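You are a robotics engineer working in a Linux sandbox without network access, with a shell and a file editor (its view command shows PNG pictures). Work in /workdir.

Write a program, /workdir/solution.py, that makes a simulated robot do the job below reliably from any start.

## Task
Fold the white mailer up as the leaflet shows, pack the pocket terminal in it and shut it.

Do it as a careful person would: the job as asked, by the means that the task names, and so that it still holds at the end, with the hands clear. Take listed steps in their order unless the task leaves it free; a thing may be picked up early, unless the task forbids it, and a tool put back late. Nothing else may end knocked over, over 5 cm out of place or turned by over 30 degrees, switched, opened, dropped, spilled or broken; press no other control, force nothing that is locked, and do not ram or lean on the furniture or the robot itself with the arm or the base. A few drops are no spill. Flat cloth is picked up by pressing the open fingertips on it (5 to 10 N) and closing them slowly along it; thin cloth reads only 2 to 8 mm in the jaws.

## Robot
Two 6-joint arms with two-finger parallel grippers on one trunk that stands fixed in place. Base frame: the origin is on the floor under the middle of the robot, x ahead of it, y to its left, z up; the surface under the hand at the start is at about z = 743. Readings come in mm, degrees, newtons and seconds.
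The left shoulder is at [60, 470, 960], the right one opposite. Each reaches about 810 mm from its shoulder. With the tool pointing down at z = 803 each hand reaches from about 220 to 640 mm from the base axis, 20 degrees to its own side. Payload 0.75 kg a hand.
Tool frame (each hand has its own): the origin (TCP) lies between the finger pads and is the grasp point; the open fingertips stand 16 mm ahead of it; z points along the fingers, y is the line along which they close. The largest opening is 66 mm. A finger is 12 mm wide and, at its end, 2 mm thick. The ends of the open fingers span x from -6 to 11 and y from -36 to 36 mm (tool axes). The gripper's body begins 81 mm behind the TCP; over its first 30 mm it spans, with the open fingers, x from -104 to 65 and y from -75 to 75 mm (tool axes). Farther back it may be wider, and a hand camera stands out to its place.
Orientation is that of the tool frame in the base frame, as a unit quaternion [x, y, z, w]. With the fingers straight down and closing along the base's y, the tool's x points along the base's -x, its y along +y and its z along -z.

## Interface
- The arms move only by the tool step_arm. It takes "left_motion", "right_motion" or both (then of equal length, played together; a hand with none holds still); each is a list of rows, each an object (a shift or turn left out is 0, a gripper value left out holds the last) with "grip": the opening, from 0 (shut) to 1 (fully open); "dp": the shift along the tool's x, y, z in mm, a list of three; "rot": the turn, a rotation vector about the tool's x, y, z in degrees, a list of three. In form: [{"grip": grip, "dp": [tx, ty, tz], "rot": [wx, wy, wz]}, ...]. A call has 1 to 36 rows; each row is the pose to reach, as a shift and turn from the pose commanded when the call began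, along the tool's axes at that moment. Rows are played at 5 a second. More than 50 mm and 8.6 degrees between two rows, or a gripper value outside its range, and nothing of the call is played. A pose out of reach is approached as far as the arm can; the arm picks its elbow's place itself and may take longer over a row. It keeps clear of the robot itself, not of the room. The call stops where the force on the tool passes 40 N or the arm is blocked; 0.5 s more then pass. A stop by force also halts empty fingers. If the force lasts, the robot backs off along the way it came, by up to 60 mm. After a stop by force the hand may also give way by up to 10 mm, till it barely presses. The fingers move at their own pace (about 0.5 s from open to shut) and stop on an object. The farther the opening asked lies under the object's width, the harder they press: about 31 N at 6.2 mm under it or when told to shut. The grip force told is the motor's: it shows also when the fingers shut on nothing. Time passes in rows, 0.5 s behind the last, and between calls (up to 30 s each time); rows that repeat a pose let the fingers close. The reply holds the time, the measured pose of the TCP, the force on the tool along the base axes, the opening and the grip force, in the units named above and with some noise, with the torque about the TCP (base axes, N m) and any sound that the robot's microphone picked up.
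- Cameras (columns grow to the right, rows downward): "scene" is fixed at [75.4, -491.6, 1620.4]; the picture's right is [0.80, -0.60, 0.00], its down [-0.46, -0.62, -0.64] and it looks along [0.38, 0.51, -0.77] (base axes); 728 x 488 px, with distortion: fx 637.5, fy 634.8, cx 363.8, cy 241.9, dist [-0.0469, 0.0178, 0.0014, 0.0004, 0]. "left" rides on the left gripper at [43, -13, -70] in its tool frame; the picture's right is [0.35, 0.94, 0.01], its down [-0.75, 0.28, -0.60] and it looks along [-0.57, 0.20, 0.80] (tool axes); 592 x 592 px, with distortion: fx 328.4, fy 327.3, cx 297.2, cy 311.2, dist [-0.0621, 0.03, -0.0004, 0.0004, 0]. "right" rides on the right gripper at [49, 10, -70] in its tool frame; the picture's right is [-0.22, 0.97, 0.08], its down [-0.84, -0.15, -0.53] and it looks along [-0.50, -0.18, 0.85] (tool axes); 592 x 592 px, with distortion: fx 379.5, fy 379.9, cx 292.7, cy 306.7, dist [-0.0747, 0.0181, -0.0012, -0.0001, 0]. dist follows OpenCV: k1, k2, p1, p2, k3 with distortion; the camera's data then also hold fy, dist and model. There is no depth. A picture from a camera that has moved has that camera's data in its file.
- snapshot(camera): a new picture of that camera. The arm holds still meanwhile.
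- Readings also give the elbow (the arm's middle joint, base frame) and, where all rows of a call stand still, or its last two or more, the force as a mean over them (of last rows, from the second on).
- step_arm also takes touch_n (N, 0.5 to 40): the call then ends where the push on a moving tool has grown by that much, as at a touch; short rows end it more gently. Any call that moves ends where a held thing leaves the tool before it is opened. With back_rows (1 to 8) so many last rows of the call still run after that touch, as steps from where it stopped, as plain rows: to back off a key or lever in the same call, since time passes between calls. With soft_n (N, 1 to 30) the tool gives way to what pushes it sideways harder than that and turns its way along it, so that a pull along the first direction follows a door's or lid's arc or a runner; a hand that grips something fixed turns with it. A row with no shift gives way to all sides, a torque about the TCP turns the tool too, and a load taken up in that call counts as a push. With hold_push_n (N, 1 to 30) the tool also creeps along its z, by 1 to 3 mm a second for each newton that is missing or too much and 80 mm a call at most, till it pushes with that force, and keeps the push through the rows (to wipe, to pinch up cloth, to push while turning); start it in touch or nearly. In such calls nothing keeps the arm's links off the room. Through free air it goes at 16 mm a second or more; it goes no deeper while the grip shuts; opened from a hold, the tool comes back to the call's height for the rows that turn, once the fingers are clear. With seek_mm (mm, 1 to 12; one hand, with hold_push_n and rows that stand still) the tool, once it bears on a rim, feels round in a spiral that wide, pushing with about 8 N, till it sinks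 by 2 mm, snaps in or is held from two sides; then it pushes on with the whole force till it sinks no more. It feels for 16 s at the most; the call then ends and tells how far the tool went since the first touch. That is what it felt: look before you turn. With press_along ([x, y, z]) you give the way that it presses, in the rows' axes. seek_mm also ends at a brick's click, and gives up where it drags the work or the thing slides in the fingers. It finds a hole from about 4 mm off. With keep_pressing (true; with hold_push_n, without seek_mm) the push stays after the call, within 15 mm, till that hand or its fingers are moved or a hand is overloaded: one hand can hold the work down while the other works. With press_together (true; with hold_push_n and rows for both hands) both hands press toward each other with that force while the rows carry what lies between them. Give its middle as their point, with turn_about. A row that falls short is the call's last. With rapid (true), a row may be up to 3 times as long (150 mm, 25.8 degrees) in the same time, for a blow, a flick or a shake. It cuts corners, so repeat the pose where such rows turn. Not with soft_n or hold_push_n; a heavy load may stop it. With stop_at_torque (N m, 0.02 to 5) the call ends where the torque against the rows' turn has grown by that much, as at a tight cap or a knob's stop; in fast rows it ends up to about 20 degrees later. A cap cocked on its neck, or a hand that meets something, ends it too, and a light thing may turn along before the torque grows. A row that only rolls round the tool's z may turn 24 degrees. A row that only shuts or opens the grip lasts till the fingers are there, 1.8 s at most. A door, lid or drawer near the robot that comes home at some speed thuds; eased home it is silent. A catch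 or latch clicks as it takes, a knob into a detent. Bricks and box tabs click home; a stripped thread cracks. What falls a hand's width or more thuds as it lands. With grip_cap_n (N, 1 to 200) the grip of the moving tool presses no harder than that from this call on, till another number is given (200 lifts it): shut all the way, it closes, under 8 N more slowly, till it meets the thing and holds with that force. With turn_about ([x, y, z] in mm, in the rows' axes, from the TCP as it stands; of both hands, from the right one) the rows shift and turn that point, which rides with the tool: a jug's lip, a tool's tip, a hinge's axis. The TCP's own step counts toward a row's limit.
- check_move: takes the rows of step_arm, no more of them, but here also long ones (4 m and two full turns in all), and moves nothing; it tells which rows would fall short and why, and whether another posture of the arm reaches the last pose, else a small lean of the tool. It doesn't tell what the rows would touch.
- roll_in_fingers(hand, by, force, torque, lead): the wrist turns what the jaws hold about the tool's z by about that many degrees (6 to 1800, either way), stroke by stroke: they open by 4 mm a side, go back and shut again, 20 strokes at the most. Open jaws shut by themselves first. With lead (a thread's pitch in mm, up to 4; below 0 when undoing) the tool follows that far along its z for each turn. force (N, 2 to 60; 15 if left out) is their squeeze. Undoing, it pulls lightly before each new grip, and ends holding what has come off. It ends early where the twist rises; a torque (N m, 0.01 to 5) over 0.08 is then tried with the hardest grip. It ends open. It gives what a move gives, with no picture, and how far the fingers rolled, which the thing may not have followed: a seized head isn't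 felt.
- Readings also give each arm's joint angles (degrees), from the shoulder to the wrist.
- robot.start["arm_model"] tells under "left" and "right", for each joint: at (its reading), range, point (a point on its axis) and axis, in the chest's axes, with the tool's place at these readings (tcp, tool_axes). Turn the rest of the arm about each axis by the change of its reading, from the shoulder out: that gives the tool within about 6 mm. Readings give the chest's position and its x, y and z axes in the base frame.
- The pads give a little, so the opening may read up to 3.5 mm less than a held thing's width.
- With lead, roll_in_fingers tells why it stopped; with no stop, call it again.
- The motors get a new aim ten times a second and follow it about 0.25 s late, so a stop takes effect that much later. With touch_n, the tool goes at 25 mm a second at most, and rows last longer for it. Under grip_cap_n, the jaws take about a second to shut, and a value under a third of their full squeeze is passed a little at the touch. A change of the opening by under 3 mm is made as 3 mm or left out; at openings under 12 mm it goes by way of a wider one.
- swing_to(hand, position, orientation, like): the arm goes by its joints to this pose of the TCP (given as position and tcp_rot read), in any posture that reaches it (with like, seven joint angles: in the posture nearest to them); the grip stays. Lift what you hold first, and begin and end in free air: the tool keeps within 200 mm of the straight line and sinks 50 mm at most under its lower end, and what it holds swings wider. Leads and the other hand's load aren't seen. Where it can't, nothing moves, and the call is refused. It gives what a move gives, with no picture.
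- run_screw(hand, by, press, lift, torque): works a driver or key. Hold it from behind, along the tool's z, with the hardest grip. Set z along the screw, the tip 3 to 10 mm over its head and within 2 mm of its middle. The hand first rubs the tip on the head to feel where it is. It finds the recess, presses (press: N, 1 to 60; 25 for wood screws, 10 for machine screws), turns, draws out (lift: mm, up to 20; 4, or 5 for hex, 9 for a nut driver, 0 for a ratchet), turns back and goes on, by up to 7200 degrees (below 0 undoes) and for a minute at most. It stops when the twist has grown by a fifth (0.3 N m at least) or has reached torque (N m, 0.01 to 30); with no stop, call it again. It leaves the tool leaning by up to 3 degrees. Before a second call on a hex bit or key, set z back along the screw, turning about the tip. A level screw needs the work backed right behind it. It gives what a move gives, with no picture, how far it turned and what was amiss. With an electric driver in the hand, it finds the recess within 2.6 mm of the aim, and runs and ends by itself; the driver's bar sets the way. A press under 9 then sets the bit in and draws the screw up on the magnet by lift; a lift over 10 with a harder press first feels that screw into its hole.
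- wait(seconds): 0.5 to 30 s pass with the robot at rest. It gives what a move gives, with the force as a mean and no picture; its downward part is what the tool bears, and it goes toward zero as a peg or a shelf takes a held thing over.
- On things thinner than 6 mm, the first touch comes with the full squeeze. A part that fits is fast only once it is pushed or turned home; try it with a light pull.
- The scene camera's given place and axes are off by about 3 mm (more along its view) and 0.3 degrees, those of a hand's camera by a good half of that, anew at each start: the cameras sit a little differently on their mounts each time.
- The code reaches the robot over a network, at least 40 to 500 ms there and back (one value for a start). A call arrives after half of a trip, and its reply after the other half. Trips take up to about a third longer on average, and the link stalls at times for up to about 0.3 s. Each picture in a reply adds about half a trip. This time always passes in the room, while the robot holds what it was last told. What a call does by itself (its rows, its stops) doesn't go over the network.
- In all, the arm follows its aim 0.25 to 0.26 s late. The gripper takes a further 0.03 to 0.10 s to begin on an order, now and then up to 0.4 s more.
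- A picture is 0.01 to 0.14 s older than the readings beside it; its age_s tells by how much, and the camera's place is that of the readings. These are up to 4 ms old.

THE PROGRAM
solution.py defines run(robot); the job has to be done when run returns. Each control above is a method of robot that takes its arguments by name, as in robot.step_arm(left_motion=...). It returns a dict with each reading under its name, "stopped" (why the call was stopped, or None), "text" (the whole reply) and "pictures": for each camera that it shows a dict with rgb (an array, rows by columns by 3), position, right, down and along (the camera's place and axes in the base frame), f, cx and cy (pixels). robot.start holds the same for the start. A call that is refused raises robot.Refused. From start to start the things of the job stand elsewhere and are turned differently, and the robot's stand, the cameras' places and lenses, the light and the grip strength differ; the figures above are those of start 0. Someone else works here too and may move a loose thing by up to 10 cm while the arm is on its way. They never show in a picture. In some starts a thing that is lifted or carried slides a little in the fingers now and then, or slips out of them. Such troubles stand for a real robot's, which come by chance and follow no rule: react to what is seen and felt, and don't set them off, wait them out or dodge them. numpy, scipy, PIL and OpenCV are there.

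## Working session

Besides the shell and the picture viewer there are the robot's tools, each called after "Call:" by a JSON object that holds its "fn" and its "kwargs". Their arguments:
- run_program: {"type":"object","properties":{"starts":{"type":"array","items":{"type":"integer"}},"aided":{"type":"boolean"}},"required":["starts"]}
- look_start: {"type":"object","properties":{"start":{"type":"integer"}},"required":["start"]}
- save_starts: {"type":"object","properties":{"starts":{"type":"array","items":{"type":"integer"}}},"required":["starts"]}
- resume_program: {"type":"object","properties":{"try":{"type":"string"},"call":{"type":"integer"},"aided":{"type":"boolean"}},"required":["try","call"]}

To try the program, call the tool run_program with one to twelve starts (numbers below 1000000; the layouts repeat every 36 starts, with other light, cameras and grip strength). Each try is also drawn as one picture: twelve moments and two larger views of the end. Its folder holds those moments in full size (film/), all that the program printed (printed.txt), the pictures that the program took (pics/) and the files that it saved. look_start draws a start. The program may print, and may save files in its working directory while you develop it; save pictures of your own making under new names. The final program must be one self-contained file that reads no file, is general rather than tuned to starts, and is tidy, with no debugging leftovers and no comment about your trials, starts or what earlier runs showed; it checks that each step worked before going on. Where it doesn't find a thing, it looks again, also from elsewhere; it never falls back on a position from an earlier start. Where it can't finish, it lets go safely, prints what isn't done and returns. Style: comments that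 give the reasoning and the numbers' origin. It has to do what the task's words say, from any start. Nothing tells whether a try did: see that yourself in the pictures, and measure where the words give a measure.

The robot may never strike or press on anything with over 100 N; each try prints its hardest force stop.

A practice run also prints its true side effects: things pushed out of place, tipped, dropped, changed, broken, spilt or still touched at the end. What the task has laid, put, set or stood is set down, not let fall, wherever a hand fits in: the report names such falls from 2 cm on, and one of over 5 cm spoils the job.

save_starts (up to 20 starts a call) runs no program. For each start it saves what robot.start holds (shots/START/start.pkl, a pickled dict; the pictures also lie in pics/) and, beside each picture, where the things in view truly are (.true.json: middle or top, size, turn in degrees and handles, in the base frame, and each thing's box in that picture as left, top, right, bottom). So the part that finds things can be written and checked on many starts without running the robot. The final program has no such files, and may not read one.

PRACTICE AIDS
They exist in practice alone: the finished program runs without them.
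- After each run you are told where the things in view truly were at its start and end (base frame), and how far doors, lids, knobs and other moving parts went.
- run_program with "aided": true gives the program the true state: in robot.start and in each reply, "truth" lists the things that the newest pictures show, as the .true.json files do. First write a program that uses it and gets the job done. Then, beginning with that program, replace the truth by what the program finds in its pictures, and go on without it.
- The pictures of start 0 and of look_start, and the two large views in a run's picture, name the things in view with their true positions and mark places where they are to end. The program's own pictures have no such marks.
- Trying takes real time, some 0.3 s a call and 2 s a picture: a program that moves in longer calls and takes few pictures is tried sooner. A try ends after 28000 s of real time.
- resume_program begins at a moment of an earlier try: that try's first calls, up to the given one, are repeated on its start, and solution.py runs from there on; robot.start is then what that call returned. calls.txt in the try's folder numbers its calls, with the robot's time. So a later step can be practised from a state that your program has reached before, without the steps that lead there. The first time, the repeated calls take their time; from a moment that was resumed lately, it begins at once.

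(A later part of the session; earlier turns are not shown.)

```bash
cd /workdir && cat src/b_mailer.py src/c_vision.py
```

```text
# -------------------------------------------------------------------------------- the mailer

CARD = 1.6  # the board's thickness

# A panel of the blank: its parent, and its convex outline, of which the first edge is the crease.
Panel = namedtuple('Panel', 'parent outline')


def cut_blank():
    """The blank's panels, parents first; the sizes are measured on pictures of it."""
    def across(*half):
        return np.array([(-half[0][0], half[0][1]), *half, *[(-x, y) for x, y in half[:0:-1]]])

    panels = {'floor': Panel(None, across((95.8, -56), (95.8, 56))),
              ('wall', FRONT): Panel('floor', across((93.4, -56), (93.4, -107.5))),
              ('wall', BACK): Panel('floor', across((93.4, 56), (93.4, 108.1))),
              'lid': Panel(('wall', BACK), across((87.6, 108.1), (87.6, 217.7))),
              'flap': Panel('lid', across((83.5, 217.7), (83.5, 243), (81.8, 251.4), (77, 258.5),
                                          (70, 263.3), (61.5, 265)))}
    ear = [(93.4, 106.5), (93.4, 58), (142, 58), (145.4, 62), (145.4, 91), (122, 104.5)]
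    for side in SIDES:
        for name, parent, outline in (
                ('outer', 'floor', [(95.8, 57), (95.8, -57), (147.8, -57), (147.8, 57)]),
                ('top', ('outer', side), [(147.8, 54), (147.8, -54), (152.6, -54), (152.6, 54)]),
                ('inner', ('top', side), [(152.6, 54), (152.6, -54), (203.5, -51), (203.5, 51)]),
                ('wing', 'lid', [(87.6, 213.4), (87.6, 110.5), (100, 113.5), (112, 124),
                                 (123, 139), (132, 156), (132, 197.3)])):
            panels[name, side] = Panel(parent, np.array(outline) * [side, 1])
        for end in (FRONT, BACK):
            panels['ear', side, end] = Panel(('wall', end), np.array(ear) * [side, end])
    return panels


PANELS = cut_blank()
NAMES = list(PANELS)


def borders(outline):
    """For each edge (a, b, c) such that a x + b y + c is the distance outside of it."""
    along = np.roll(outline, -1, 0) - outline
    normal = along[:, ::-1] * [1, -1] / np.linalg.norm(along, axis=1)[:, None]
    normal *= np.sign(normal[0] @ (outline[0] - outline.mean(0)))
    return np.c_[normal, -(normal * outline).sum(1)]


BORDERS = [borders(panel.outline) for panel in PANELS.values()]


def outside(index, points):
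    """How far points of the flat blank lie outside of one panel; below 0 is inside."""
    return (points[..., :2] @ BORDERS[index][:, :2].T + BORDERS[index][:, 2]).max(-1)


def off_blank(points):
    return np.min([outside(index, points) for index in range(len(NAMES))], axis=0)


def grid(xs, ys, z=0.):
    x, y = np.meshgrid(xs, ys)
    return np.stack([x, y, np.full(x.shape, float(z))], -1)


def sample_edges(spacing=5):
    """Points on all cut edges and creases: place, outward normal, panel, and if it is a crease."""
    rows = []
    for index, panel in enumerate(PANELS.values()):
        children = [k for k, other in enumerate(PANELS.values()) if other.parent == NAMES[index]]
        for edge, (a, b) in enumerate(zip(panel.outline, np.roll(panel.outline, -1, 0))):
            count = max(1, round(np.linalg.norm(b - a) / spacing))
            for point in a + np.outer((np.arange(count) + .5) / count, b - a):
                thumb_notch = abs(point[0]) < 11 and point[1] < -100
                tab = abs(point[0]) > 203 and abs(abs(point[1]) - 30) < 11
                if not (thumb_notch or tab or any(outside(k, point) < .1 for k in children)):
                    rows.append([*point, CARD / 2, *BORDERS[index][edge, :2], 0, index, edge == 0])
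    rows = np.array(rows)
    return rows[:, :3], rows[:, 3:6], rows[:, 6].astype(int), rows[:, 7] > 0


def sample_faces(spacing=14):
    """Points spread over the panels, and the panel of each."""
    points = grid(np.arange(-196, 197, spacing), np.arange(-100, 262, spacing), CARD).reshape(-1, 3)
    depth = np.array([outside(index, points) for index in range(len(NAMES))])
    inside = depth.min(0) < -2
    return points[inside], depth.argmin(0)[inside]


EDGE, EDGE_NORMAL, EDGE_PANEL, EDGE_IS_CREASE = sample_edges()
FACE, FACE_PANEL = sample_faces()
RIM = off_blank(EDGE + 5 * EDGE_NORMAL) > 3  # the flat blank's edges that have table beside them


class Mailer:
    """Where the mailer lies, and how far each crease is folded."""

    def __init__(self, place, table):
        self.place = vec(*place)  # x, y and yaw in the base frame
        self.table = table
        self.fold = dict.fromkeys(NAMES[1:], 0.)

    @property
    def frame(self):
        return planar(*self.place, self.table)

    def panel_frames(self, fold=None):
        """For each panel, the map from the flat blank to its folded place in the mailer's frame."""
        fold, frames = {**self.fold, **(fold or {})}, {'floor': np.eye(4)}
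        for index, name in enumerate(NAMES[1:], 1):
            a, b, _ = BORDERS[index][0]
            turn, pivot = rot(-b * fold[name], a * fold[name]), vec(*PANELS[name].outline[0], CARD / 2)
            frames[name] = frames[PANELS[name].parent] @ pose(turn, pivot - turn @ pivot)
        return np.array(list(frames.values()))

    def point(self, name, flat, fold=None):
        """Where a point of the flat blank is, once its panel is folded."""
        return apply(self.panel_frames(fold)[NAMES.index(name)], flat)


def folded(frames, points, panels):
    return np.einsum('nij,nj->ni', frames[panels, :3, :3], points) + frames[panels, :3, 3]


def placed(places, points, z=0.):
    """The mailer's points in the base frame, for each of many places (x, y, yaw) at once."""
    x, y, yaw = np.atleast_2d(places).T[..., None]
    return np.stack(np.broadcast_arrays(x + cos(yaw) * points[..., 0] - sin(yaw) * points[..., 1],
                                        y + sin(yaw) * points[..., 0] + cos(yaw) * points[..., 1],
                                        z + points[..., 2]), -1)


def unhidden(frames, points, eye):
    """Which points no panel hides from the eye; all is in the mailer's frame."""
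    seen = np.ones(len(points), bool)
    for index, frame in enumerate(frames):
        back = inverse(frame)
        near, far = apply(back, eye) - [0, 0, CARD / 2], apply(back, points) - [0, 0, CARD / 2]
        behind = far[:, 2] * np.sign(near[2]) < -1
        crossing = near + (far[behind] - near) * (near[2] / (near[2] - far[behind, 2]))[:, None]
        seen[behind] &= outside(index, crossing) > 0
    return seen


# ------------------------------------------------------------------------------------ vision

class View:
    """One picture with its camera, and its pixels sorted into card, table and dark things."""

    def __init__(self, picture, arm):
        self.lens, self.arm, self.q = picture, arm, arm.q
        axes = np.array([picture['right'], picture['down'], picture['along']], float).T
        self.mount = inverse(arm.tool(arm.q)) @ pose(Rotation.from_matrix(axes).as_matrix(),
                                                     picture['position'])
        # White things are always in view, and they are the reddest: they set exposure and cast.
        rgb = cv2.GaussianBlur(np.asarray(picture['rgb'], np.float32), (0, 0), .8)
        red = rgb[..., 0]
        self.rgb = rgb / np.median(rgb[red >= np.percentile(red, 90)], axis=0)
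        self.red = self.rgb[..., 0]
        # The table is green to blue, the robot nearly black.
        self.table = self.rgb[..., 1:].max(-1) * .85 - self.red > .07
        self.card = (self.red > .45) & ~self.table
        dark = (~self.card & ~self.table).astype(np.uint8)
        self.dark = cv2.dilate(cv2.erode(dark, disc(3)), disc(7)) > 0
        self.evidence = self.card.astype(np.float32) - self.table

    def camera(self, error=None):
        """The camera's true pose, given the errors of its arm's readings."""
        error = self.arm.error if error is None else error
        return self.arm.true_tool(self.q, error) @ self.mount @ nudge(error[-6:])

    def pixels(self, points, camera=None):
        """Columns and rows of points; those beside or behind the lens get a pixel far outside."""
        local = apply(inverse(self.camera() if camera is None else camera), points)
        depth = np.maximum(local[..., 2], 1)
        x, y = local[..., 0] / depth, local[..., 1] / depth
        k1, k2, p1, p2, k3 = self.lens['dist']
        r = x * x + y * y
        radial = 1 + r * (k1 + r * (k2 + r * k3))
        column = self.lens['f'] * (x * radial + 2 * p1 * x * y + p2 * (r + 2 * x * x))
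        row = self.lens['fy'] * (y * radial + p1 * (r + 2 * y * y) + 2 * p2 * x * y)
        pixels = np.stack([column + self.lens['cx'], row + self.lens['cy']], -1)
        return np.where(((r < 2.5) & (depth > 1))[..., None], pixels, -999.)

    def from_above(self, image, points):
        """An image of this view, resampled on a grid of points; it is 0 where it has none."""
        return cv2.remap(image.astype(np.float32), self.pixels(points).astype(np.float32), None,
                         cv2.INTER_LINEAR)

    def bare(self, points):
        """Which points of a grid show the table's very tint; other blue things are 0.05 off it."""
        table = self.from_above(cv2.erode(self.table.astype(np.uint8), disc(1)), points) > .99
        if not table.any():
            return table
        rgb = self.from_above(self.rgb, points)
        tint = rgb / (rgb.sum(-1, keepdims=True) + 1e-6)
        return table & (np.linalg.norm(tint - np.median(tint[table], axis=0), axis=-1) < .03)


def disc(radius):
    return cv2.getStructuringElement(cv2.MORPH_ELLIPSE, (2 * radius + 1, 2 * radius + 1))


def lookup(image, pixels, beyond=0):
    column, row = np.rint(pixels[..., 0]).astype(int), np.rint(pixels[..., 1]).astype(int)
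    inside = (column >= 0) & (row >= 0) & (column < image.shape[1]) & (row < image.shape[0])
    return np.where(inside, image[row * inside, column * inside], beyond)


def best_match(points, scores, yaws):
    """The best of the maps scores(yaw), which lie centred on a grid: score and x, y, yaw."""
    best = (-np.inf, 0, 0, 0)
    for yaw in yaws:
        scored = scores(yaw)
        _, score, _, (column, row) = cv2.minMaxLoc(scored)
        border = (len(points) - len(scored)) // 2
        best = max(best, (score, *points[row + border, column + border, :2], yaw))
    return best[0], vec(*best[1:])


def slide(image, template):
    return cv2.matchTemplate(image, template.astype(np.float32), cv2.TM_CCORR)


def spot_blank(view, table, yaws=range(-180, 180, 5)):
    """The share of the flat blank that fits in one view, and roughly where that is."""
    around = grid(np.arange(-300, 301, 6), np.arange(-300, 301, 6))
    points = grid(np.arange(-150, 1000, 6), np.arange(-700, 850, 6), table)
    image = view.from_above(view.evidence, points)

    def scores(yaw):  # card inside the outline, and table in a band around it
        distance = off_blank(around @ rot(z=yaw))
        inside, band = distance < 0, (distance > 0) & (distance < 25)
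        return slide(image, (inside / inside.sum() - band / band.sum()) / 2)
    return best_match(points, scores, yaws)


# A camera's pose in the flat blank's frame, with the matrix that turns an error of that pose into
# standard deviations; `rest` numbers the place where the blank lay.
Sighting = namedtuple('Sighting', 'view camera whitener rest')


def sight_blank(view, camera, rest):
    """Fit a camera's pose to the flat blank's rim, beginning at a guess; None if it won't fit."""
    rim, outward = EDGE[RIM] + [0, 0, CARD / 2], EDGE_NORMAL[RIM]
    for reach in (40, 24, 12, 6, 3, 3):  # pixels searched to either side of the expected edge
        pixels = view.pixels(rim, camera)
        along = view.pixels(rim + np.cross(outward, (0, 0, 1)), camera) - pixels
        normal = along[:, ::-1] * [1, -1] / (np.linalg.norm(along, axis=1)[:, None] + 1e-9)
        offsets = np.arange(-reach - 1, reach + 1.1, .5)
        line = pixels[:, None] + normal[:, None] * offsets[:, None]
        red = map_coordinates(view.red, [line[..., 1], line[..., 0]], order=1, cval=np.nan)
        fall = np.nan_to_num(red[:, :-2] - red[:, 2:])
        fall *= lookup(view.table, line[:, 1:-1] + 5 * normal[:, None])
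        peak = np.clip(fall.argmax(1), 1, fall.shape[1] - 2)
        before, at, after = (fall[np.arange(len(peak)), peak + k] for k in (-1, 0, 1))
        between = np.clip((before - after) / (before - 2 * at + after - 1e-9) / 2, -1, 1)
        edge = pixels + normal * (offsets[peak + 1] + between / 2)[:, None]
        found = (at > .06) & ~lookup(view.dark, edge, True)
        if found.sum() < 50:
            return None

        def misses(six):
            miss = view.pixels(rim[found], camera @ nudge(six)) - edge[found]
            return np.r_[(miss * normal[found]).sum(1), six * .002 * reach]
        fit = least_squares(misses, np.zeros(6), loss='cauchy', f_scale=reach / 6)
        camera = camera @ nudge(fit.x)
    if (abs(fit.fun) < 1).sum() < .6 * (~lookup(view.dark, pixels, True)).sum():
        return None
    # Half a pixel for the edges, plus the play of the joints that no calibration takes out.
    spread = np.linalg.inv(fit.jac.T @ fit.jac) * .5 ** 2 + np.diag([.1 ** 2] * 3 + [.4 ** 2] * 3)
    return Sighting(view, camera, np.linalg.inv(np.linalg.cholesky(spread)), rest)


def calibrate(arms, sightings, table):
    """Fit the arms' errors to all sightings; gives the blank's last place and the table's height.

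    The readings are off by several degrees, which is 10 to 20 mm at the fingertips. The blank is
    a large flat target of known shape, so a few views in different postures bring that to 1 mm.
    """
    places = {s.rest: place_of(s.view.camera() @ inverse(s.camera)) for s in sightings}
    guess = [arm.error for arm in arms] + list(places.values()) + [[table]]
    cuts = np.cumsum([len(part) for part in guess])

    def misses(values):
        parts = dict(zip(arms + list(places), np.split(values, cuts)))
        return np.concatenate(
            [parts[arm] / arm.ERROR_SIZE for arm in arms]
            + [s.whitener @ difference(planar(*parts[s.rest], values[-1]) @ s.camera,
                                       s.view.camera(parts[s.view.arm])) for s in sightings])

    fit = least_squares(misses, np.concatenate(guess), x_scale='jac', ftol=1e-3)
    if abs(fit.fun).max() > 12:
        raise Setback('the views of the blank disagree')
    for arm, error in zip(arms, np.split(fit.x, cuts)):
        arm.error = error
    return fit.x[-4:-1], fit.x[-1]


TERMINAL = vec(140, 58, 27)  # length, width, height


def off_terminal(place, points):
    """How far points lie outside of the footprint of a terminal at this place."""
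    return (abs(apply(inverse(planar(*place)), points)[..., :2]) - TERMINAL[:2] / 2).max(-1)


def terminal_face(points):
    """The terminal's face as brightness: white with a dark screen and five rows of three keys."""
    def block(x, y, half_x, half_y):
        return np.clip(.5 - np.maximum(abs(x) - half_x, abs(y) - half_y) / 2, 0, 1)
    x, y = points[..., 0], points[..., 1]
    row, column = np.clip(np.rint((x + 34.7) / 12.15), -2, 2), np.clip(np.rint(y / 15.5), -1, 1)
    return (.4 + .6 * block(x, y, *TERMINAL[:2] / 2) - .85 * block(x - 27, y, 27, 23.5)
            - .7 * block(x + 34.7 - 12.15 * row, y - 15.5 * column, 4.3, 6.5))


def spot_terminal(view, table):
    """How well the terminal's face correlates with a view (1 at best), and its x, y and yaw."""
    def search(xs, ys, yaws):
        span = np.arange(-78, 78.1, xs[1] - xs[0])
        points, around = grid(xs, ys, table + TERMINAL[2]), grid(span, span)
        image = view.from_above(view.rgb.min(-1) - .4, points)

        def scores(yaw):  # only the face itself counts, whatever lies beside it
            local = around @ rot(z=yaw)
            inside = (abs(local[..., :2]) < TERMINAL[:2] / 2).all(-1)
            face, mean = terminal_face(local), inside / inside.sum()
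            spread = slide(image ** 2, mean) - slide(image, mean) ** 2
            return (slide(image, (face - face[inside].mean()) / face[inside].std() * mean)
                    / np.sqrt(spread + .08 ** 2))  # the floor keeps plain surfaces from matching
        return best_match(points, scores, yaws)

    _, (x, y, yaw) = search(np.arange(100, 850, 3.), np.arange(-650, 550, 3.), range(-180, 180, 6))
    span = np.arange(-84, 84.1, .5)
    return search(x + span, y + span, yaw + np.arange(-4, 4.1))
```

```bash
cd /workdir && cat src/d_room.py src/e_hand.py
```

```text
# ------------------------------------------------------------------------- room on the table

# Both hands reach all sides of the mailer only near the robot's middle line. The left hand does
# the work behind the back wall, so the mailer lies a little to the left and turns its back that way.
WORK_Y, WORK_YAW = 55., -88.


class Room:
    """A map of how far each place on the table is from anything that has to stay untouched."""

    CELL = 4.
    CELLS = grid(np.arange(100, 900, CELL), np.arange(-700, 700, CELL))

    def __init__(self, views, mailer, terminal):
        free = np.any([view.bare(self.CELLS + [0, 0, mailer.table]) for view in views], axis=0)
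        free |= off_blank(apply(inverse(mailer.frame), self.CELLS)) < 8
        free |= off_terminal(terminal, self.CELLS) < 25  # with the table that it hides
        free = cv2.medianBlur(free.astype(np.uint8), 3)
        self.distance = self.CELL * (cv2.distanceTransform(free, cv2.DIST_L2, 5)
                                     - cv2.distanceTransform(1 - free, cv2.DIST_L2, 5))

    def clearance(self, points):
        return lookup(self.distance, (points - self.CELLS[0, 0]) / self.CELL, -99.)

    def work_place(self):
        """The place on the work line that is far enough from the platform and the table's edge."""
        ears = grid((-155, 155), (-76,)).reshape(-1, 3)  # a finger presses on the table there
        places = np.array([(x, WORK_Y, WORK_YAW) for x in range(358, 384, 5)])
        return places[np.minimum(self.clearance(placed(places, ears)).min(1), 10).argmax()]

    def parking_places(self, terminal, mailer, work):
        """Places where the terminal is out of the way, the best first; none if it already is."""
        places = np.array([terminal, *product(range(260, 641, 15), range(-480, 601, 15),
                                              range(0, 180, 30))])
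        jaws = placed(places, grid((-20, 20), (-45, 45)).reshape(-1, 3))
        body = placed(places, grid(np.linspace(-70, 70, 7), (-29, 0, 29)).reshape(-1, 3))
        x, y, _ = np.moveaxis(apply(inverse(planar(*work)), body), -1, 0)
        # Leaning hands sweep low to 340 mm beside the floor's middle, but not right of the lid.
        off_work = np.maximum(abs(x) - 340, np.minimum(x - 190, y - 100))
        off_mailer = off_blank(apply(inverse(mailer.frame), body))
        margin = np.hstack([self.clearance(jaws), self.clearance(body), off_work,
                            off_mailer - 10]).min(1)
        if margin[0] > 0:
            return []
        merit = np.minimum(margin, 25) - .03 * np.linalg.norm(places[:, :2] - terminal[:2], axis=1)
        if margin.max() <= 0:
            raise Setback('there is no room for the terminal')
        return [places[k] for k in np.argsort(-merit) if margin[k] > 0]


# One fingertip pushes the flat blank at `point` of its rim, where `inward` is the rim's normal;
# `path` holds the places that the blank passes, in the frame of the place where it began.
Push = namedtuple('Push', 'point inward path')


def list_pushes(step=12., steps=12):
    """Pushes on the straight parts of the rim, square to it and 20 degrees to either side.

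    Friction is spread evenly under the blank. So the middle of its area moves along the force, and
    it turns by the force's moment over the squared radius of gyration.
    """
    middle = FACE.mean(0) * [1, 1, 0]
    gyration = FACE[:, :2].var(0).sum()
    contacts = ((145.4, -76, 180), (203.5, 0, 180), (145.4, 76, 180), (132, 177, 180),
                (110, 205.3, -110), (182, 52.3, -93), (182, -52.3, 93), (55, -107.5, 90))
    pushes = []
    for (x, y, normal), side, slant in product(contacts, SIDES, (-20, 0, 20)):
        point, inward = vec(x * side, y, 0), vec(cos(normal) * side, sin(normal), 0)
        force = rot(z=slant) @ inward
        spin = np.cross(point - middle, force) / gyration
        scale = step / np.linalg.norm(force + np.cross(spin, point - middle))
        motion = shift(*middle + force * scale) @ pose(rot(*np.degrees(spin * scale))) @ shift(*-middle)
        pushes.append(Push(point, inward, np.array(
            [place_of(np.linalg.matrix_power(motion, k)) for k in range(steps + 1)])))
    return pushes


PUSHES = list_pushes()
FOOTPRINT = EDGE[RIM][::4]


def off_line(places):
    """How far (mm) places of the flat blank are from those at which the folding can begin."""
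    x, y, yaw = np.moveaxis(places, -1, 0)
    return np.linalg.norm(np.maximum([260 - x, abs(y - WORK_Y) - 10,
                                      2.5 * (abs(wrap(yaw - WORK_YAW)) - 2)], 0), axis=0)


def plan_push(room, place, terminal, shoulders):
    """The first of up to four pushes that bring the blank to its line: side, push and places."""
    def leeway(points):
        return np.minimum(room.clearance(points), off_terminal(terminal, points)).min(-1)

    def blank_leeway(places):  # its front may overhang the table's edge, but not its floor
        rim, middle = placed(places, FOOTPRINT), placed(places, np.zeros((1, 3)))
        return np.minimum.reduce([room.clearance(np.maximum(rim, middle - (0, 999, 0))).min(1),
                                  room.clearance(middle[:, 0]) - 65,
                                  off_terminal(terminal, rim).min(1)])

    least = min(blank_leeway(place)[0] - 1, 12)
    places, firsts, best = place[None], [None], (off_line(place), None)
    for count in range(4):
        options = []
        for push in PUSHES:
            paths = placed(places, push.path)
            paths[..., 2] += places[:, 2:]
            flat = paths.reshape(-1, 3)
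            # Under the fingertip as it lands, the wrist, and the two ends of the fingers' rail.
            hand = placed(flat, push.point + np.outer((-10, 10, -60, 105), push.inward))
            reach = np.linalg.norm(hand[:, 1, None, :2] - shoulders[:, :2], axis=-1)
            reach = reach.reshape(len(places), -1, 2)
            sides = reach[:, 3].argmin(-1)
            fine = ((blank_leeway(flat) >= least) & (leeway(hand[:, :1]) > 15)
                    & (hand[:, 2:, 0].min(1) > PLATFORM_FRONT + 30)).reshape(len(places), -1)
            fine = np.logical_and.accumulate(fine & (reach[range(len(places)), :, sides] < 580), 1)
            misses = off_line(paths)
            options += [(misses[k, n], paths[k, n],
                         firsts[k] or (SIDES[sides[k]], push, paths[k, 1:n + 1]))
                        for k, n in zip(*np.nonzero(fine)) if n]
        # Keep the best one of each kind of outcome, so that detours stay in the race.
        kinds = {}
        for option in sorted(options, key=lambda option: option[0]):
            kinds.setdefault(tuple(np.rint(option[1] / (20, 20, 8))), option)
        if not kinds:
            break
        misses, places, firsts = zip(*list(kinds.values())[:120])
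        places = np.array(places)
        if misses[0] + 5 * count < best[0]:
            best = misses[0] + 5 * count, firsts[0]
    if best[1] is None:
        raise Setback('no push brings the blank nearer to the middle')
    return best[1]


# --------------------------------------------------------------------------- what a hand does

WALL_Y, WALL_HEIGHT = 56., 53.  # the long walls' creases, and the lid's crease above the table
EAR_X, WING_X, LID_DEPTH = 93.4, 87.6, 109.6  # the creases of the ears, the wings and the flap
UP, OUT, IN = vec(0, 0, 1), vec(1, 0, 0), vec(-1, 0, 0)
TO_FRONT, TO_BACK = vec(0, -1, 0), vec(0, 1, 0)


def crease_force(angle, lever, rest=0.):
    """The push that holds a long crease: 3.5 N mm a degree, and it keeps 55 % of its deepest fold."""
    return 3.5 * np.clip(angle - rest, 0, .45 * angle + 5) / lever


def wall_axes(end, angle):
    """The directions up along a long wall, and square to it towards the inside."""
    return vec(0, end * cos(angle), sin(angle)), vec(0, -end * sin(angle), cos(angle))


class Hand:
    """One hand's moves, in the mailer's frame as the right hand makes them; the left mirrors them.

    Each move begins with a swing to a place beside the mailer and, unless it holds something, ends
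    at one. The leans keep the gripper's body off the standing panels and the table.
    """

    def __init__(self, side, job):
        self.side, self.job = side, job
        self.rig, self.arm, self.mailer = job.rig, job.rig.arms[side], job.mailer

    def aim(self, at, wrist, camera, opening=OPEN, finger=None, force=(0, 0, 0), rows=1):
        """`wrist` and `camera` are the directions in which these stand from the fingertips.

        With `finger`, `at` is meant for the pad of the finger that stands in that direction.
        """
        mirror = vec(self.side, 1, 1)
        z, camera = -unit(wrist) * mirror, camera * mirror
        x = unit(camera - (camera @ z) * z)
        y, at = np.cross(z, x), vec(*at) * mirror
        if finger is not None:
            at -= y * np.sign(y @ (finger * mirror)) * opening / 2
        frame = self.mailer.frame
        return Aim(frame @ pose(np.array([x, y, z]).T, at), opening,
                   frame[:3, :3] @ (force * mirror), rows)

    def poke(self, at, tilt, towards, roll, force=(0, 0, 0), rows=2):
        """An aim for shut fingers; the camera is on top, then rolled about the fingers."""
        wrist = lean(tilt, towards)
        return self.aim(at, wrist, rot(*wrist * roll) @ lean(tilt + 90, towards), 0, None, force, rows)

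    def beside(self, aim, x=0., y=0., z=0., **changes):
        return moved(aim, *self.mailer.frame[:3, :3] @ vec(x * self.side, y, z), **changes)

    def with_mailer_at(self, place, aim):
        """The aim as it would be if the mailer lay at another place."""
        motion = planar(*place, self.mailer.table) @ inverse(self.mailer.frame)
        return aim._replace(pose=motion @ aim.pose, force=motion[:3, :3] @ aim.force)

    def move(self, *aims):
        self.rig.move(self.arm, aims)

    def swing(self, *aims):
        """Go by the joints to the first aim, in a posture that also serves for the others."""
        arm = self.arm
        q = arm.posture(aims)
        if q is None:
            raise Setback(f'a place is out of the {arm.name} arm\'s reach')
        gaps = [self.job.headroom(arm.hull(row)) for row in np.linspace(arm.planned, q, 12)]
        if min(gaps) < min(gaps[0], gaps[-1], 40) - 10:  # the hand would dip: turn it aloft
            self.rig.park(arm)
            self.rig.turn_joints(arm, np.r_[arm.PARKED, q[3:]])
        self.rig.turn_joints(arm, q)

    def perform(self, *parts, pause=0.):
        """Swing to the first aim and play the rest, resting between the parts."""
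        self.swing(*[aim for part in parts for aim in part])
        self.move(*parts[0][1:])
        for part in parts[1:]:
            self.rig.call('wait', seconds=pause)
            self.move(*part)

    def view(self, target, wrist=lean(20), camera=OUT, distance=210.):
        """A picture of a point of the table (base frame), from as near as the arm reaches."""
        aim = self.with_mailer_at((*target[:2], WORK_YAW), self.aim((0, 0, 0), wrist, camera))
        # The clear part of the picture is centred 24 degrees off the fingers, away from the camera.
        aim = aim._replace(pose=aim.pose @ shift(.44 * distance - 5, 0, -distance))
        for _ in range(15):
            if self.arm.posture([aim], margin=8) is None:
                aim = moved(aim, *40 * unit((350, -300 * self.side) - aim.pose[:2, 3]))
        if abs(difference(self.arm.aim.pose, aim.pose)).max() > 8:
            self.swing(aim)
        if self.arm.aim.opening < OPEN:
            self.move(aim._replace(rows=3))
        return self.rig.picture(self.arm)

    def withdraw(self):
        """Let go and back out along the fingers, then upwards, as far as the arm can."""
        here = moved(self.arm.aim, rows=3)
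        if self.job.headroom(self.arm.hull(self.arm.q)) > 40:
            return
        ajar = here._replace(opening=min(OPEN, max(self.arm.width + 8, 24)))
        back = ajar._replace(pose=shift(0, 0, 15) @ here.pose @ shift(0, 0, -60))
        for aim in (ajar, back, self.beside(back, 50, 0, 50), self.beside(back, 120, 0, 90)):
            try:
                self.move(aim)
            except Setback as setback:
                print(f'while the {self.arm.name} hand withdrew, {setback}')

    # ---- moving and holding the mailer

    def push(self, push, places):
        """Slide the flat blank through the places, with one pad against its rim."""
        point, inward = push.point * (self.side, 1, 1), push.inward * (self.side, 1, 1)
        routes = []
        for camera in (np.cross(inward, UP), np.cross(UP, inward)):
            def at(gap, z, force=(0, 0, 0), rows=1):  # the lean lifts the other finger off the card
                return self.aim(point - gap * inward + z * UP, UP - .1 * inward, camera,
                                finger=-inward, force=force, rows=rows)
            routes.append([at(9, 110), at(9, 15), at(9, 0, -3 * UP, 3),
                           *[self.with_mailer_at(place, at(0, 0, 3 * (inward - UP)))
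                             for place in places],
                           *[self.with_mailer_at(places[-1], aim)
                             for aim in (at(6, 0, rows=2), at(10, 15), at(10, 110))]])
        postures = [self.arm.posture(route) for route in routes]
        turns = [np.inf if q is None else abs(q - self.arm.planned).max() for q in postures]
        self.perform(routes[np.argmin(turns)])

    def hold_down(self, x, y, force, opening, tilt):
        press = self.aim((x, y, 3), lean(tilt), OUT, opening, force=-force * UP, rows=3)
        self.perform([self.beside(press, max(0, 170 - x), 0, 110), moved(press, z=60),
                      moved(press, z=12), moved(press, rows=2), press])

    def hold_floor(self):
        """Press on the floor hard enough that the other hand's 16 N on an ear don't shift it."""
        self.hold_down(30, max(0, 272 - self.mailer.place[0]), 18, 30, 20)

    def hold_side_flap(self):
        """Press on the flat inner wall; the spread fingers keep the mailer from turning."""
        self.hold_down(162, 0, 26, OPEN, 25)

    def lift_off(self):
        here = self.arm.aim
        out = 190 - abs(apply(inverse(self.mailer.frame), here.pose[:3, 3])[0])
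        self.move(moved(here, z=10, rows=2), moved(here, z=65), self.beside(here, out, 0, 110))

    def at_front_wall(self, angle, up, opening, rows=1):
        return self.aim(vec(42, -WALL_Y, 1) + up * wall_axes(FRONT, angle)[0], lean(35), IN, opening,
                        rows=rows)

    def grip_front_wall(self):
        """Take the front wall from above, which also stands it upright."""
        at, angle = self.at_front_wall, min(self.mailer.fold['wall', FRONT], 90)
        wide = 30 + (90 - angle) / 2
        over = moved(at(angle, 36, wide), z=36)
        self.perform([self.beside(over, 140, 0, 60), over, at(angle, 28, wide, 3),
                      at((angle + 90) / 2, 26, 22), at(90, 26, 12), at(90, 26, 0, 3)])

    def release_front_wall(self):
        at = self.at_front_wall
        self.move(at(90, 26, 12), at(90, 26, 20), at(88, 26, 36, 2), at(88, 70, 36),
                  self.beside(at(88, 70, OPEN), 140, 0, 70))

    def carry_mailer(self, place):
        """Bring the gripped mailer to a place, just clear of the table."""
        here, there = self.arm.aim, self.with_mailer_at(place, self.arm.aim)
        step = abs(difference(self.mailer.frame, planar(*place, self.mailer.table)))
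        if step[2] > 4 or step.max() > 9:
            self.move(moved(here, z=5), moved(there, z=5, rows=6), moved(there, rows=2))
            self.mailer.place = vec(*place)

    # ---- the long walls and their ears

    def lift_ear(self, end):
        """Bend a flat ear up by its edge: pushed with 16 N, the edge sticks to the pad."""
        def at(x, z, force=(0, 0, 0), rows=1):
            return self.aim((x, 76 * end, z), lean(6), TO_FRONT, finger=OUT, force=force, rows=rows)

        edge = EAR_X + 52
        self.perform([at(190, 120), at(edge + 7, 15), at(edge + 7, 0, (0, 0, -4), 3),
                      at(edge, 0, (-16, 0, -4), 3), at(edge, 0, (-16, 0, 4), 5),
                      *[at(EAR_X + 52 * cos(a), 52 * sin(a), (-13 * cos(a), 0, -6.5 * sin(a)))
                        for a in (35, 65)], at(140, 70, rows=2), at(190, 110)])

    def at_wall(self, end, angle, x, slope, sweep, opening=OPEN, up=38., rows=2):
        """The lower pad under a wall; the hand slopes out of the wall's plane and sweeps in it."""
        along, inward = wall_axes(end, angle)
        wrist = cos(slope) * (cos(sweep) * OUT + sin(sweep) * along) + sin(slope) * inward
        force = crease_force(angle, up) * (inward + IN / 2) if opening else -4 * UP
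        return self.aim(vec(x, WALL_Y * end, 1) + up * along, wrist,
                        (sin(sweep) * OUT - cos(sweep) * along) * end, opening, -inward, force, rows)

    def raise_wall(self, end, holder, place):
        """Slide a finger under the lifted ear, lever the wall up, pinch it and fold it over."""
        at = partial(self.at_wall, end)
        levering = {BACK: ((15, 85, 34, 4), (30, 82, 28, 10), (45, 80, 18, 18), (60, 80, 0, 29)),
                    FRONT: ((15, 85, 38, 3), (30, 80, 35, 10), (45, 78, 28, 20), (60, 78, 17, 32),
                            (76, 78, 0, 45))}[end]
        angle, *grip = levering[-1]
        route = [moved(at(0, 190, 40, 0, up=24), z=80), moved(at(0, 158, 40, 0, up=24), z=15),
                 moved(at(0, 155, 40, 0, up=24), z=1, rows=3),
                 moved(at(0, 125, 40, 0, up=28), z=1, rows=3),
                 at(1, 108, 40, 0, up=32), at(3, 92, 38, 0, up=35), *[at(*row) for row in levering],
                 *[at(angle, *grip, opening, rows=1) for opening in (55, 44, 33, 22, 12)],
                 at(angle, *grip, 0, rows=3)]
        # Beyond 116 degrees the pinching finger would meet the floor.
        folding = [at(116, *grip, 0, rows=10), at(max(angle, 66), *grip, 0, rows=6)]
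        self.swing(*route, *folding)
        self.move(*route[1:])
        holder.lift_off()
        self.move(*folding)
        self.carry_mailer(place)
        ajar = moved(self.arm.aim, opening=50, rows=3)
        self.move(ajar, self.beside(ajar, 85, 0, 20), self.beside(ajar, 130, 0, 80, opening=OPEN))

    def crease_wall(self, end, deepest):
        """Push a raised wall far over from outside, let the crease set, and let it come back."""
        rest = self.mailer.fold['wall', end]

        def at(angle, gap=0.):
            along, inward = wall_axes(end, angle)
            up = np.interp(angle, (50, 75, 100, 130, 160), (52, 47, 45, 44, 42)) - 4 * (end == FRONT)
            point = vec(0, WALL_Y * end, 0) + up * along - (3 + gap) * inward
            force = crease_force(angle, up, rest) * inward * (gap == 0)
            if end == FRONT:
                tilt = np.interp(angle, (56, 90, 162), (55, 50, 30))
                return self.poke(point + 84 * OUT, tilt, 9, -15, force)
            return self.poke(point + 70 * OUT, np.interp(angle, (56, 90, 125, 162), (65, 60, 50, 40)),
                             np.interp(angle, (56, 90, 162), (31, 41, 50)), -30, force)

        before, after = at(min(rest, 75), 16), at(75, 16)
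        self.perform([self.beside(before, 120, 0, 70), self.beside(before, 80), before,
                      *map(at, np.linspace(rest, deepest, 7)[1:])],
                     [at(115), at(90, 8), after, self.beside(after, 90, 0, 20),
                      self.beside(after, 150, 0, 80, opening=OPEN)], pause=9)

    def fold_ear(self, end, deepest):
        """Sweep an ear inwards round its crease, with shut fingertips 36 mm from it."""
        tilt, towards, roll = {BACK: (55, -25, 90), FRONT: (52, 15, -120)}[end]

        def at(a):
            return self.poke((EAR_X + 36 * cos(a) + 4 * sin(a),
                              end * (WALL_Y + 3 - 36 * sin(a) + 4 * cos(a)), 30), tilt, towards, roll)

        first = np.clip(self.mailer.fold['ear', self.side, end], -25, 0) - 25
        self.perform([self.beside(at(first), 100, 0, 80), self.beside(at(first), 45, 0, 5),
                      *map(at, np.linspace(first, deepest, 9))],
                     [at(120), at(90), at(65), self.beside(at(65), 50, 0, 10),
                      self.beside(at(65), 110, 0, 80)], pause=8)

    def right_back_wall(self):
        """Nudge the back wall past upright and ease it back; its crease's friction then holds it."""
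        def at(x, y, z, rows=1):
            return self.aim((x, y, z), lean(55), IN, finger=TO_BACK, rows=rows)

        self.perform([at(190, 105, 150), at(150, 105, 125), at(80, 105, 105, 2), at(80, 48, 105, 6),
                      at(80, 72, 105, 10), at(80, 90, 105), at(190, 90, 150)])

    # ---- the side walls

    def raise_side(self, holder):
        """The holder tips the mailer by its front wall, so that fingers get under the side flap."""
        def at(x, z, rows=2):
            return self.aim((x, -8, z), lean(50), TO_FRONT, 0, rows=rows)

        route = [at(250, 110), at(224, 22), at(184, 22, 3), at(168, 48), at(140, 70), at(110, 82),
                 at(85, 85), at(145, 72, 8), at(220, 120)]
        level = holder.arm.aim._replace(rows=4)
        pivot = self.mailer.frame @ shift(-95.8 * self.side, 0, 0)
        self.swing(*route)
        self.move(route[1])
        holder.move(level._replace(
            pose=pivot @ pose(rot(y=-10 * self.side)) @ inverse(pivot) @ level.pose))
        self.move(*route[2:4])
        holder.move(level)
        self.move(*route[4:])

    def roll_side(self):
        """Roll the inner wall over the ears and rock it till its tabs click; True if they did.

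        The inner finger sweeps the wall round its top crease while the outer one backs it up.
        """
        def at(x, z, tilt, opening, rows=1, force=(0, 0, 0)):
            return self.aim((x, -8, z), lean(tilt) + .1 * TO_FRONT, TO_BACK, opening, IN, force, rows)

        def sweep(a):
            x, tilt = 91 - 38 * cos(a), np.interp(a, (-10, 20, 45, 75), (22, 20, 12, 2))
            span = 96 - x + np.interp(a, (-50, -25, -5), (14, 10, 0))
            return at(x, 53.5 - 38 * sin(a), tilt, span / cos(tilt), force=-3 * UP * (a > -20))

        def pinch(tilt, opening=0., rows=5):
            return at(EAR_X - 17.5 * sin(tilt) - opening / 2, 16, tilt, opening, rows)

        self.perform([at(215, 120, 8, 24), at(210, 45, 8, 24, 2), at(185, 45, 8, 24, 2),
                      at(155, 68, 10, 24, 2), at(110, 86, 15, 24, 3), at(85, 90, 22, 24, 2),
                      *map(sweep, range(-50, 76, 10))])
        clicked = 'click' in self.rig.heard
        for tilt in (3, 12, -16, 12, -20):
            if not clicked:
                self.move(pinch(tilt))
                clicked = 'click' in self.rig.heard
        self.move(pinch(0), pinch(0, 30, 3), at(64, 100, 6, OPEN), at(170, 130, 6, OPEN))
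        return clicked

    # ---- the lid

    @staticmethod
    def lid_point(angle, x, up, inward):
        along, normal = wall_axes(BACK, 90 + angle)
        return vec(x, WALL_Y, WALL_HEIGHT) + up * along + inward * normal

    def at_lid(self, angle, tilt, x, up, inward, opening, rows=1):
        """The jaws astride the lid's plane, with the front pad `inward` of it."""
        along, normal = wall_axes(BACK, 90 + angle)
        return self.aim(self.lid_point(angle, x, up, inward), cos(tilt) * along + sin(tilt) * OUT, IN,
                        opening, normal, rows=rows)

    def bend_lid_back(self, deepest):
        def at(angle, rows, force=0.):
            return self.aim(self.lid_point(angle, 60, 60, 3), lean(45, -25), IN, 0, None,
                            -force * wall_axes(BACK, 90 + angle)[1], rows)

        self.perform([self.beside(at(25, 1), 130, 0, 50), at(25, 1), at(0, 2, 1),
                      *[at(deepest * share / 3, 2, 2) for share in (1, 2, 3)], at(deepest * .4, 10),
                      at(10, 1), self.beside(at(10, 1), 130, 0, 60, opening=OPEN)])

    def pinch_lid(self, upright):
        def at(angle, x, up, opening, rows=1):
            return self.at_lid(angle, 62, x, up, opening / 2, opening, rows)

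        angle = self.mailer.fold['lid'] + self.mailer.fold['wall', BACK] - 90
        self.perform([at(angle, 190, 90, 40), at(angle, 150, 70, 40), at(angle, 68, 42, 40, 3),
                      at(angle, 68, 42, 20), *[at(a, 68, 42, 0, 3)
                                               for a in np.linspace(angle, upright, 3)]])

    def release_lid(self, upright):
        at = partial(self.at_lid, upright, 62)
        self.move(at(68, 42, 22, 44, 3), at(160, 80, 22, 44), at(200, 110, 22, 44))

    def fold_flap(self, upright, deepest):
        """Sweep the tuck flap round its crease, with the outside of the front finger."""
        at = partial(self.at_lid, upright, 30)

        def sweep(a, rows=1):
            return at(30, LID_DEPTH + 36 * cos(a), 36 * sin(a), 44, rows)

        self.perform([at(150, 210, -16, 44), at(90, 200, -16, 44), at(30, 146, -16, 44, 2),
                      *map(sweep, np.linspace(0, deepest, 9)), sweep(90, 2), sweep(70, 2),
                      sweep(45, 2), at(120, 190, 20, 44, 2), at(190, 180, 20, 44)])

    def fold_wing(self, upright):
        """Sweep a wing round its crease and pinch it flat on the lid, which the hand then holds."""
        at = partial(self.at_lid, upright, 60)
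        self.perform([at(200, 110, -16, 44), at(WING_X + 33, 55, -16, 44, 2),
                      *[at(WING_X + 33 * cos(a), 55, 33 * sin(a), 44) for a in range(0, 151, 15)],
                      at(57, 55, 12, 18), at(57, 55, CARD, 0, 4)])

    def release_wing(self, upright):
        at = partial(self.at_lid, upright, 60)
        self.move(at(57, 55, 14, 18), at(57, 55, 30, 34, 2), at(60, 55, 42, 48, 2),
                  at(65, 55, 56, OPEN, 2), at(120, 75, 56, OPEN, 3), at(220, 140, 56, OPEN))

    def crease_lid(self):
        """Press the lid nearly shut from behind, so that it comes to rest half open."""
        def at(angle, force=0.):
            return self.aim(self.lid_point(angle, 25, 85, -3), lean(40, 35), UP, 0, None,
                            force * wall_axes(BACK, 90 + angle)[1])

        behind = at(min(self.mailer.fold['lid'], 0) - 15)
        self.perform([self.beside(behind, 160, 0, 60), behind, *[at(a, 1.3) for a in range(-5, 86, 10)],
                      *map(at, range(75, 20, -10)), self.beside(at(25), 160, 0, 60, opening=OPEN)])

    def behind_back_wall(self, gap, rows=2):
        return self.aim((35, WALL_Y + gap, 44), lean(52, 36), UP, 0, rows=rows)

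    def back_up(self):
        """Stand the fingertips behind the back wall, since the mailer slides under 2 N."""
        at = self.behind_back_wall
        self.perform([self.beside(at(24), 170, 0, 100), self.beside(at(24), 60, 0, 10), at(19),
                      at(4, 3)])

    def leave_back(self):
        self.move(self.behind_back_wall(19),
                  self.beside(self.behind_back_wall(24), 170, 0, 100, opening=OPEN))

    def tuck_in(self):
        """Take the lid's front crease between the open fingers and steer the flap behind the wall.

        The rear finger bears on the lid and the front one bends the flap in. Once the flap is in,
        the front finger passes outside of the front wall, so that the rear one can press the lid home.
        """
        def at(y, z, opening, back=0., down=0., rows=2):
            return self.aim((5, y, z), lean(15), IN, opening, TO_FRONT, (0, back, -down), rows)

        self.perform([self.beside(at(-54, 180, 50), 170), at(-54, 161, 50), at(-54, 121, 50),
                      at(-50, 95, 48, 2, 2, 3), at(-47, 83, 52, 3.5, 3), at(-47, 76, 55, 4, 3.5),
                      at(-50, 69, 60, 4, 4), at(-55, 63, OPEN, 2, 4), at(-66, 61, OPEN, 0, 4),
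                      at(-70, 55, OPEN, 0, 6, 4), at(-70, 57, OPEN, rows=3), at(-70, 80, OPEN, rows=4),
                      at(-100, 80, OPEN), at(-100, 56, OPEN, rows=4), at(-100, 55, OPEN, 0, 10, 3),
                      at(-100, 56, OPEN, rows=3), at(-100, 72, OPEN, rows=4),
                      self.beside(at(-60, 170, OPEN), 170)])

    # ---- the terminal

    def at_terminal(self, place, style, z, opening, rows=1, back=0.):
        """The jaws across the terminal's width; a style is which way round, its pitch and its roll."""
        way, pitch, roll = style
        turn = rot(z=way) @ rot(180 + roll) @ rot(y=pitch)
        return Aim(planar(*place, self.mailer.table + z) @ pose(turn) @ shift(0, 0, -back), opening,
                   np.zeros(3), rows)
```

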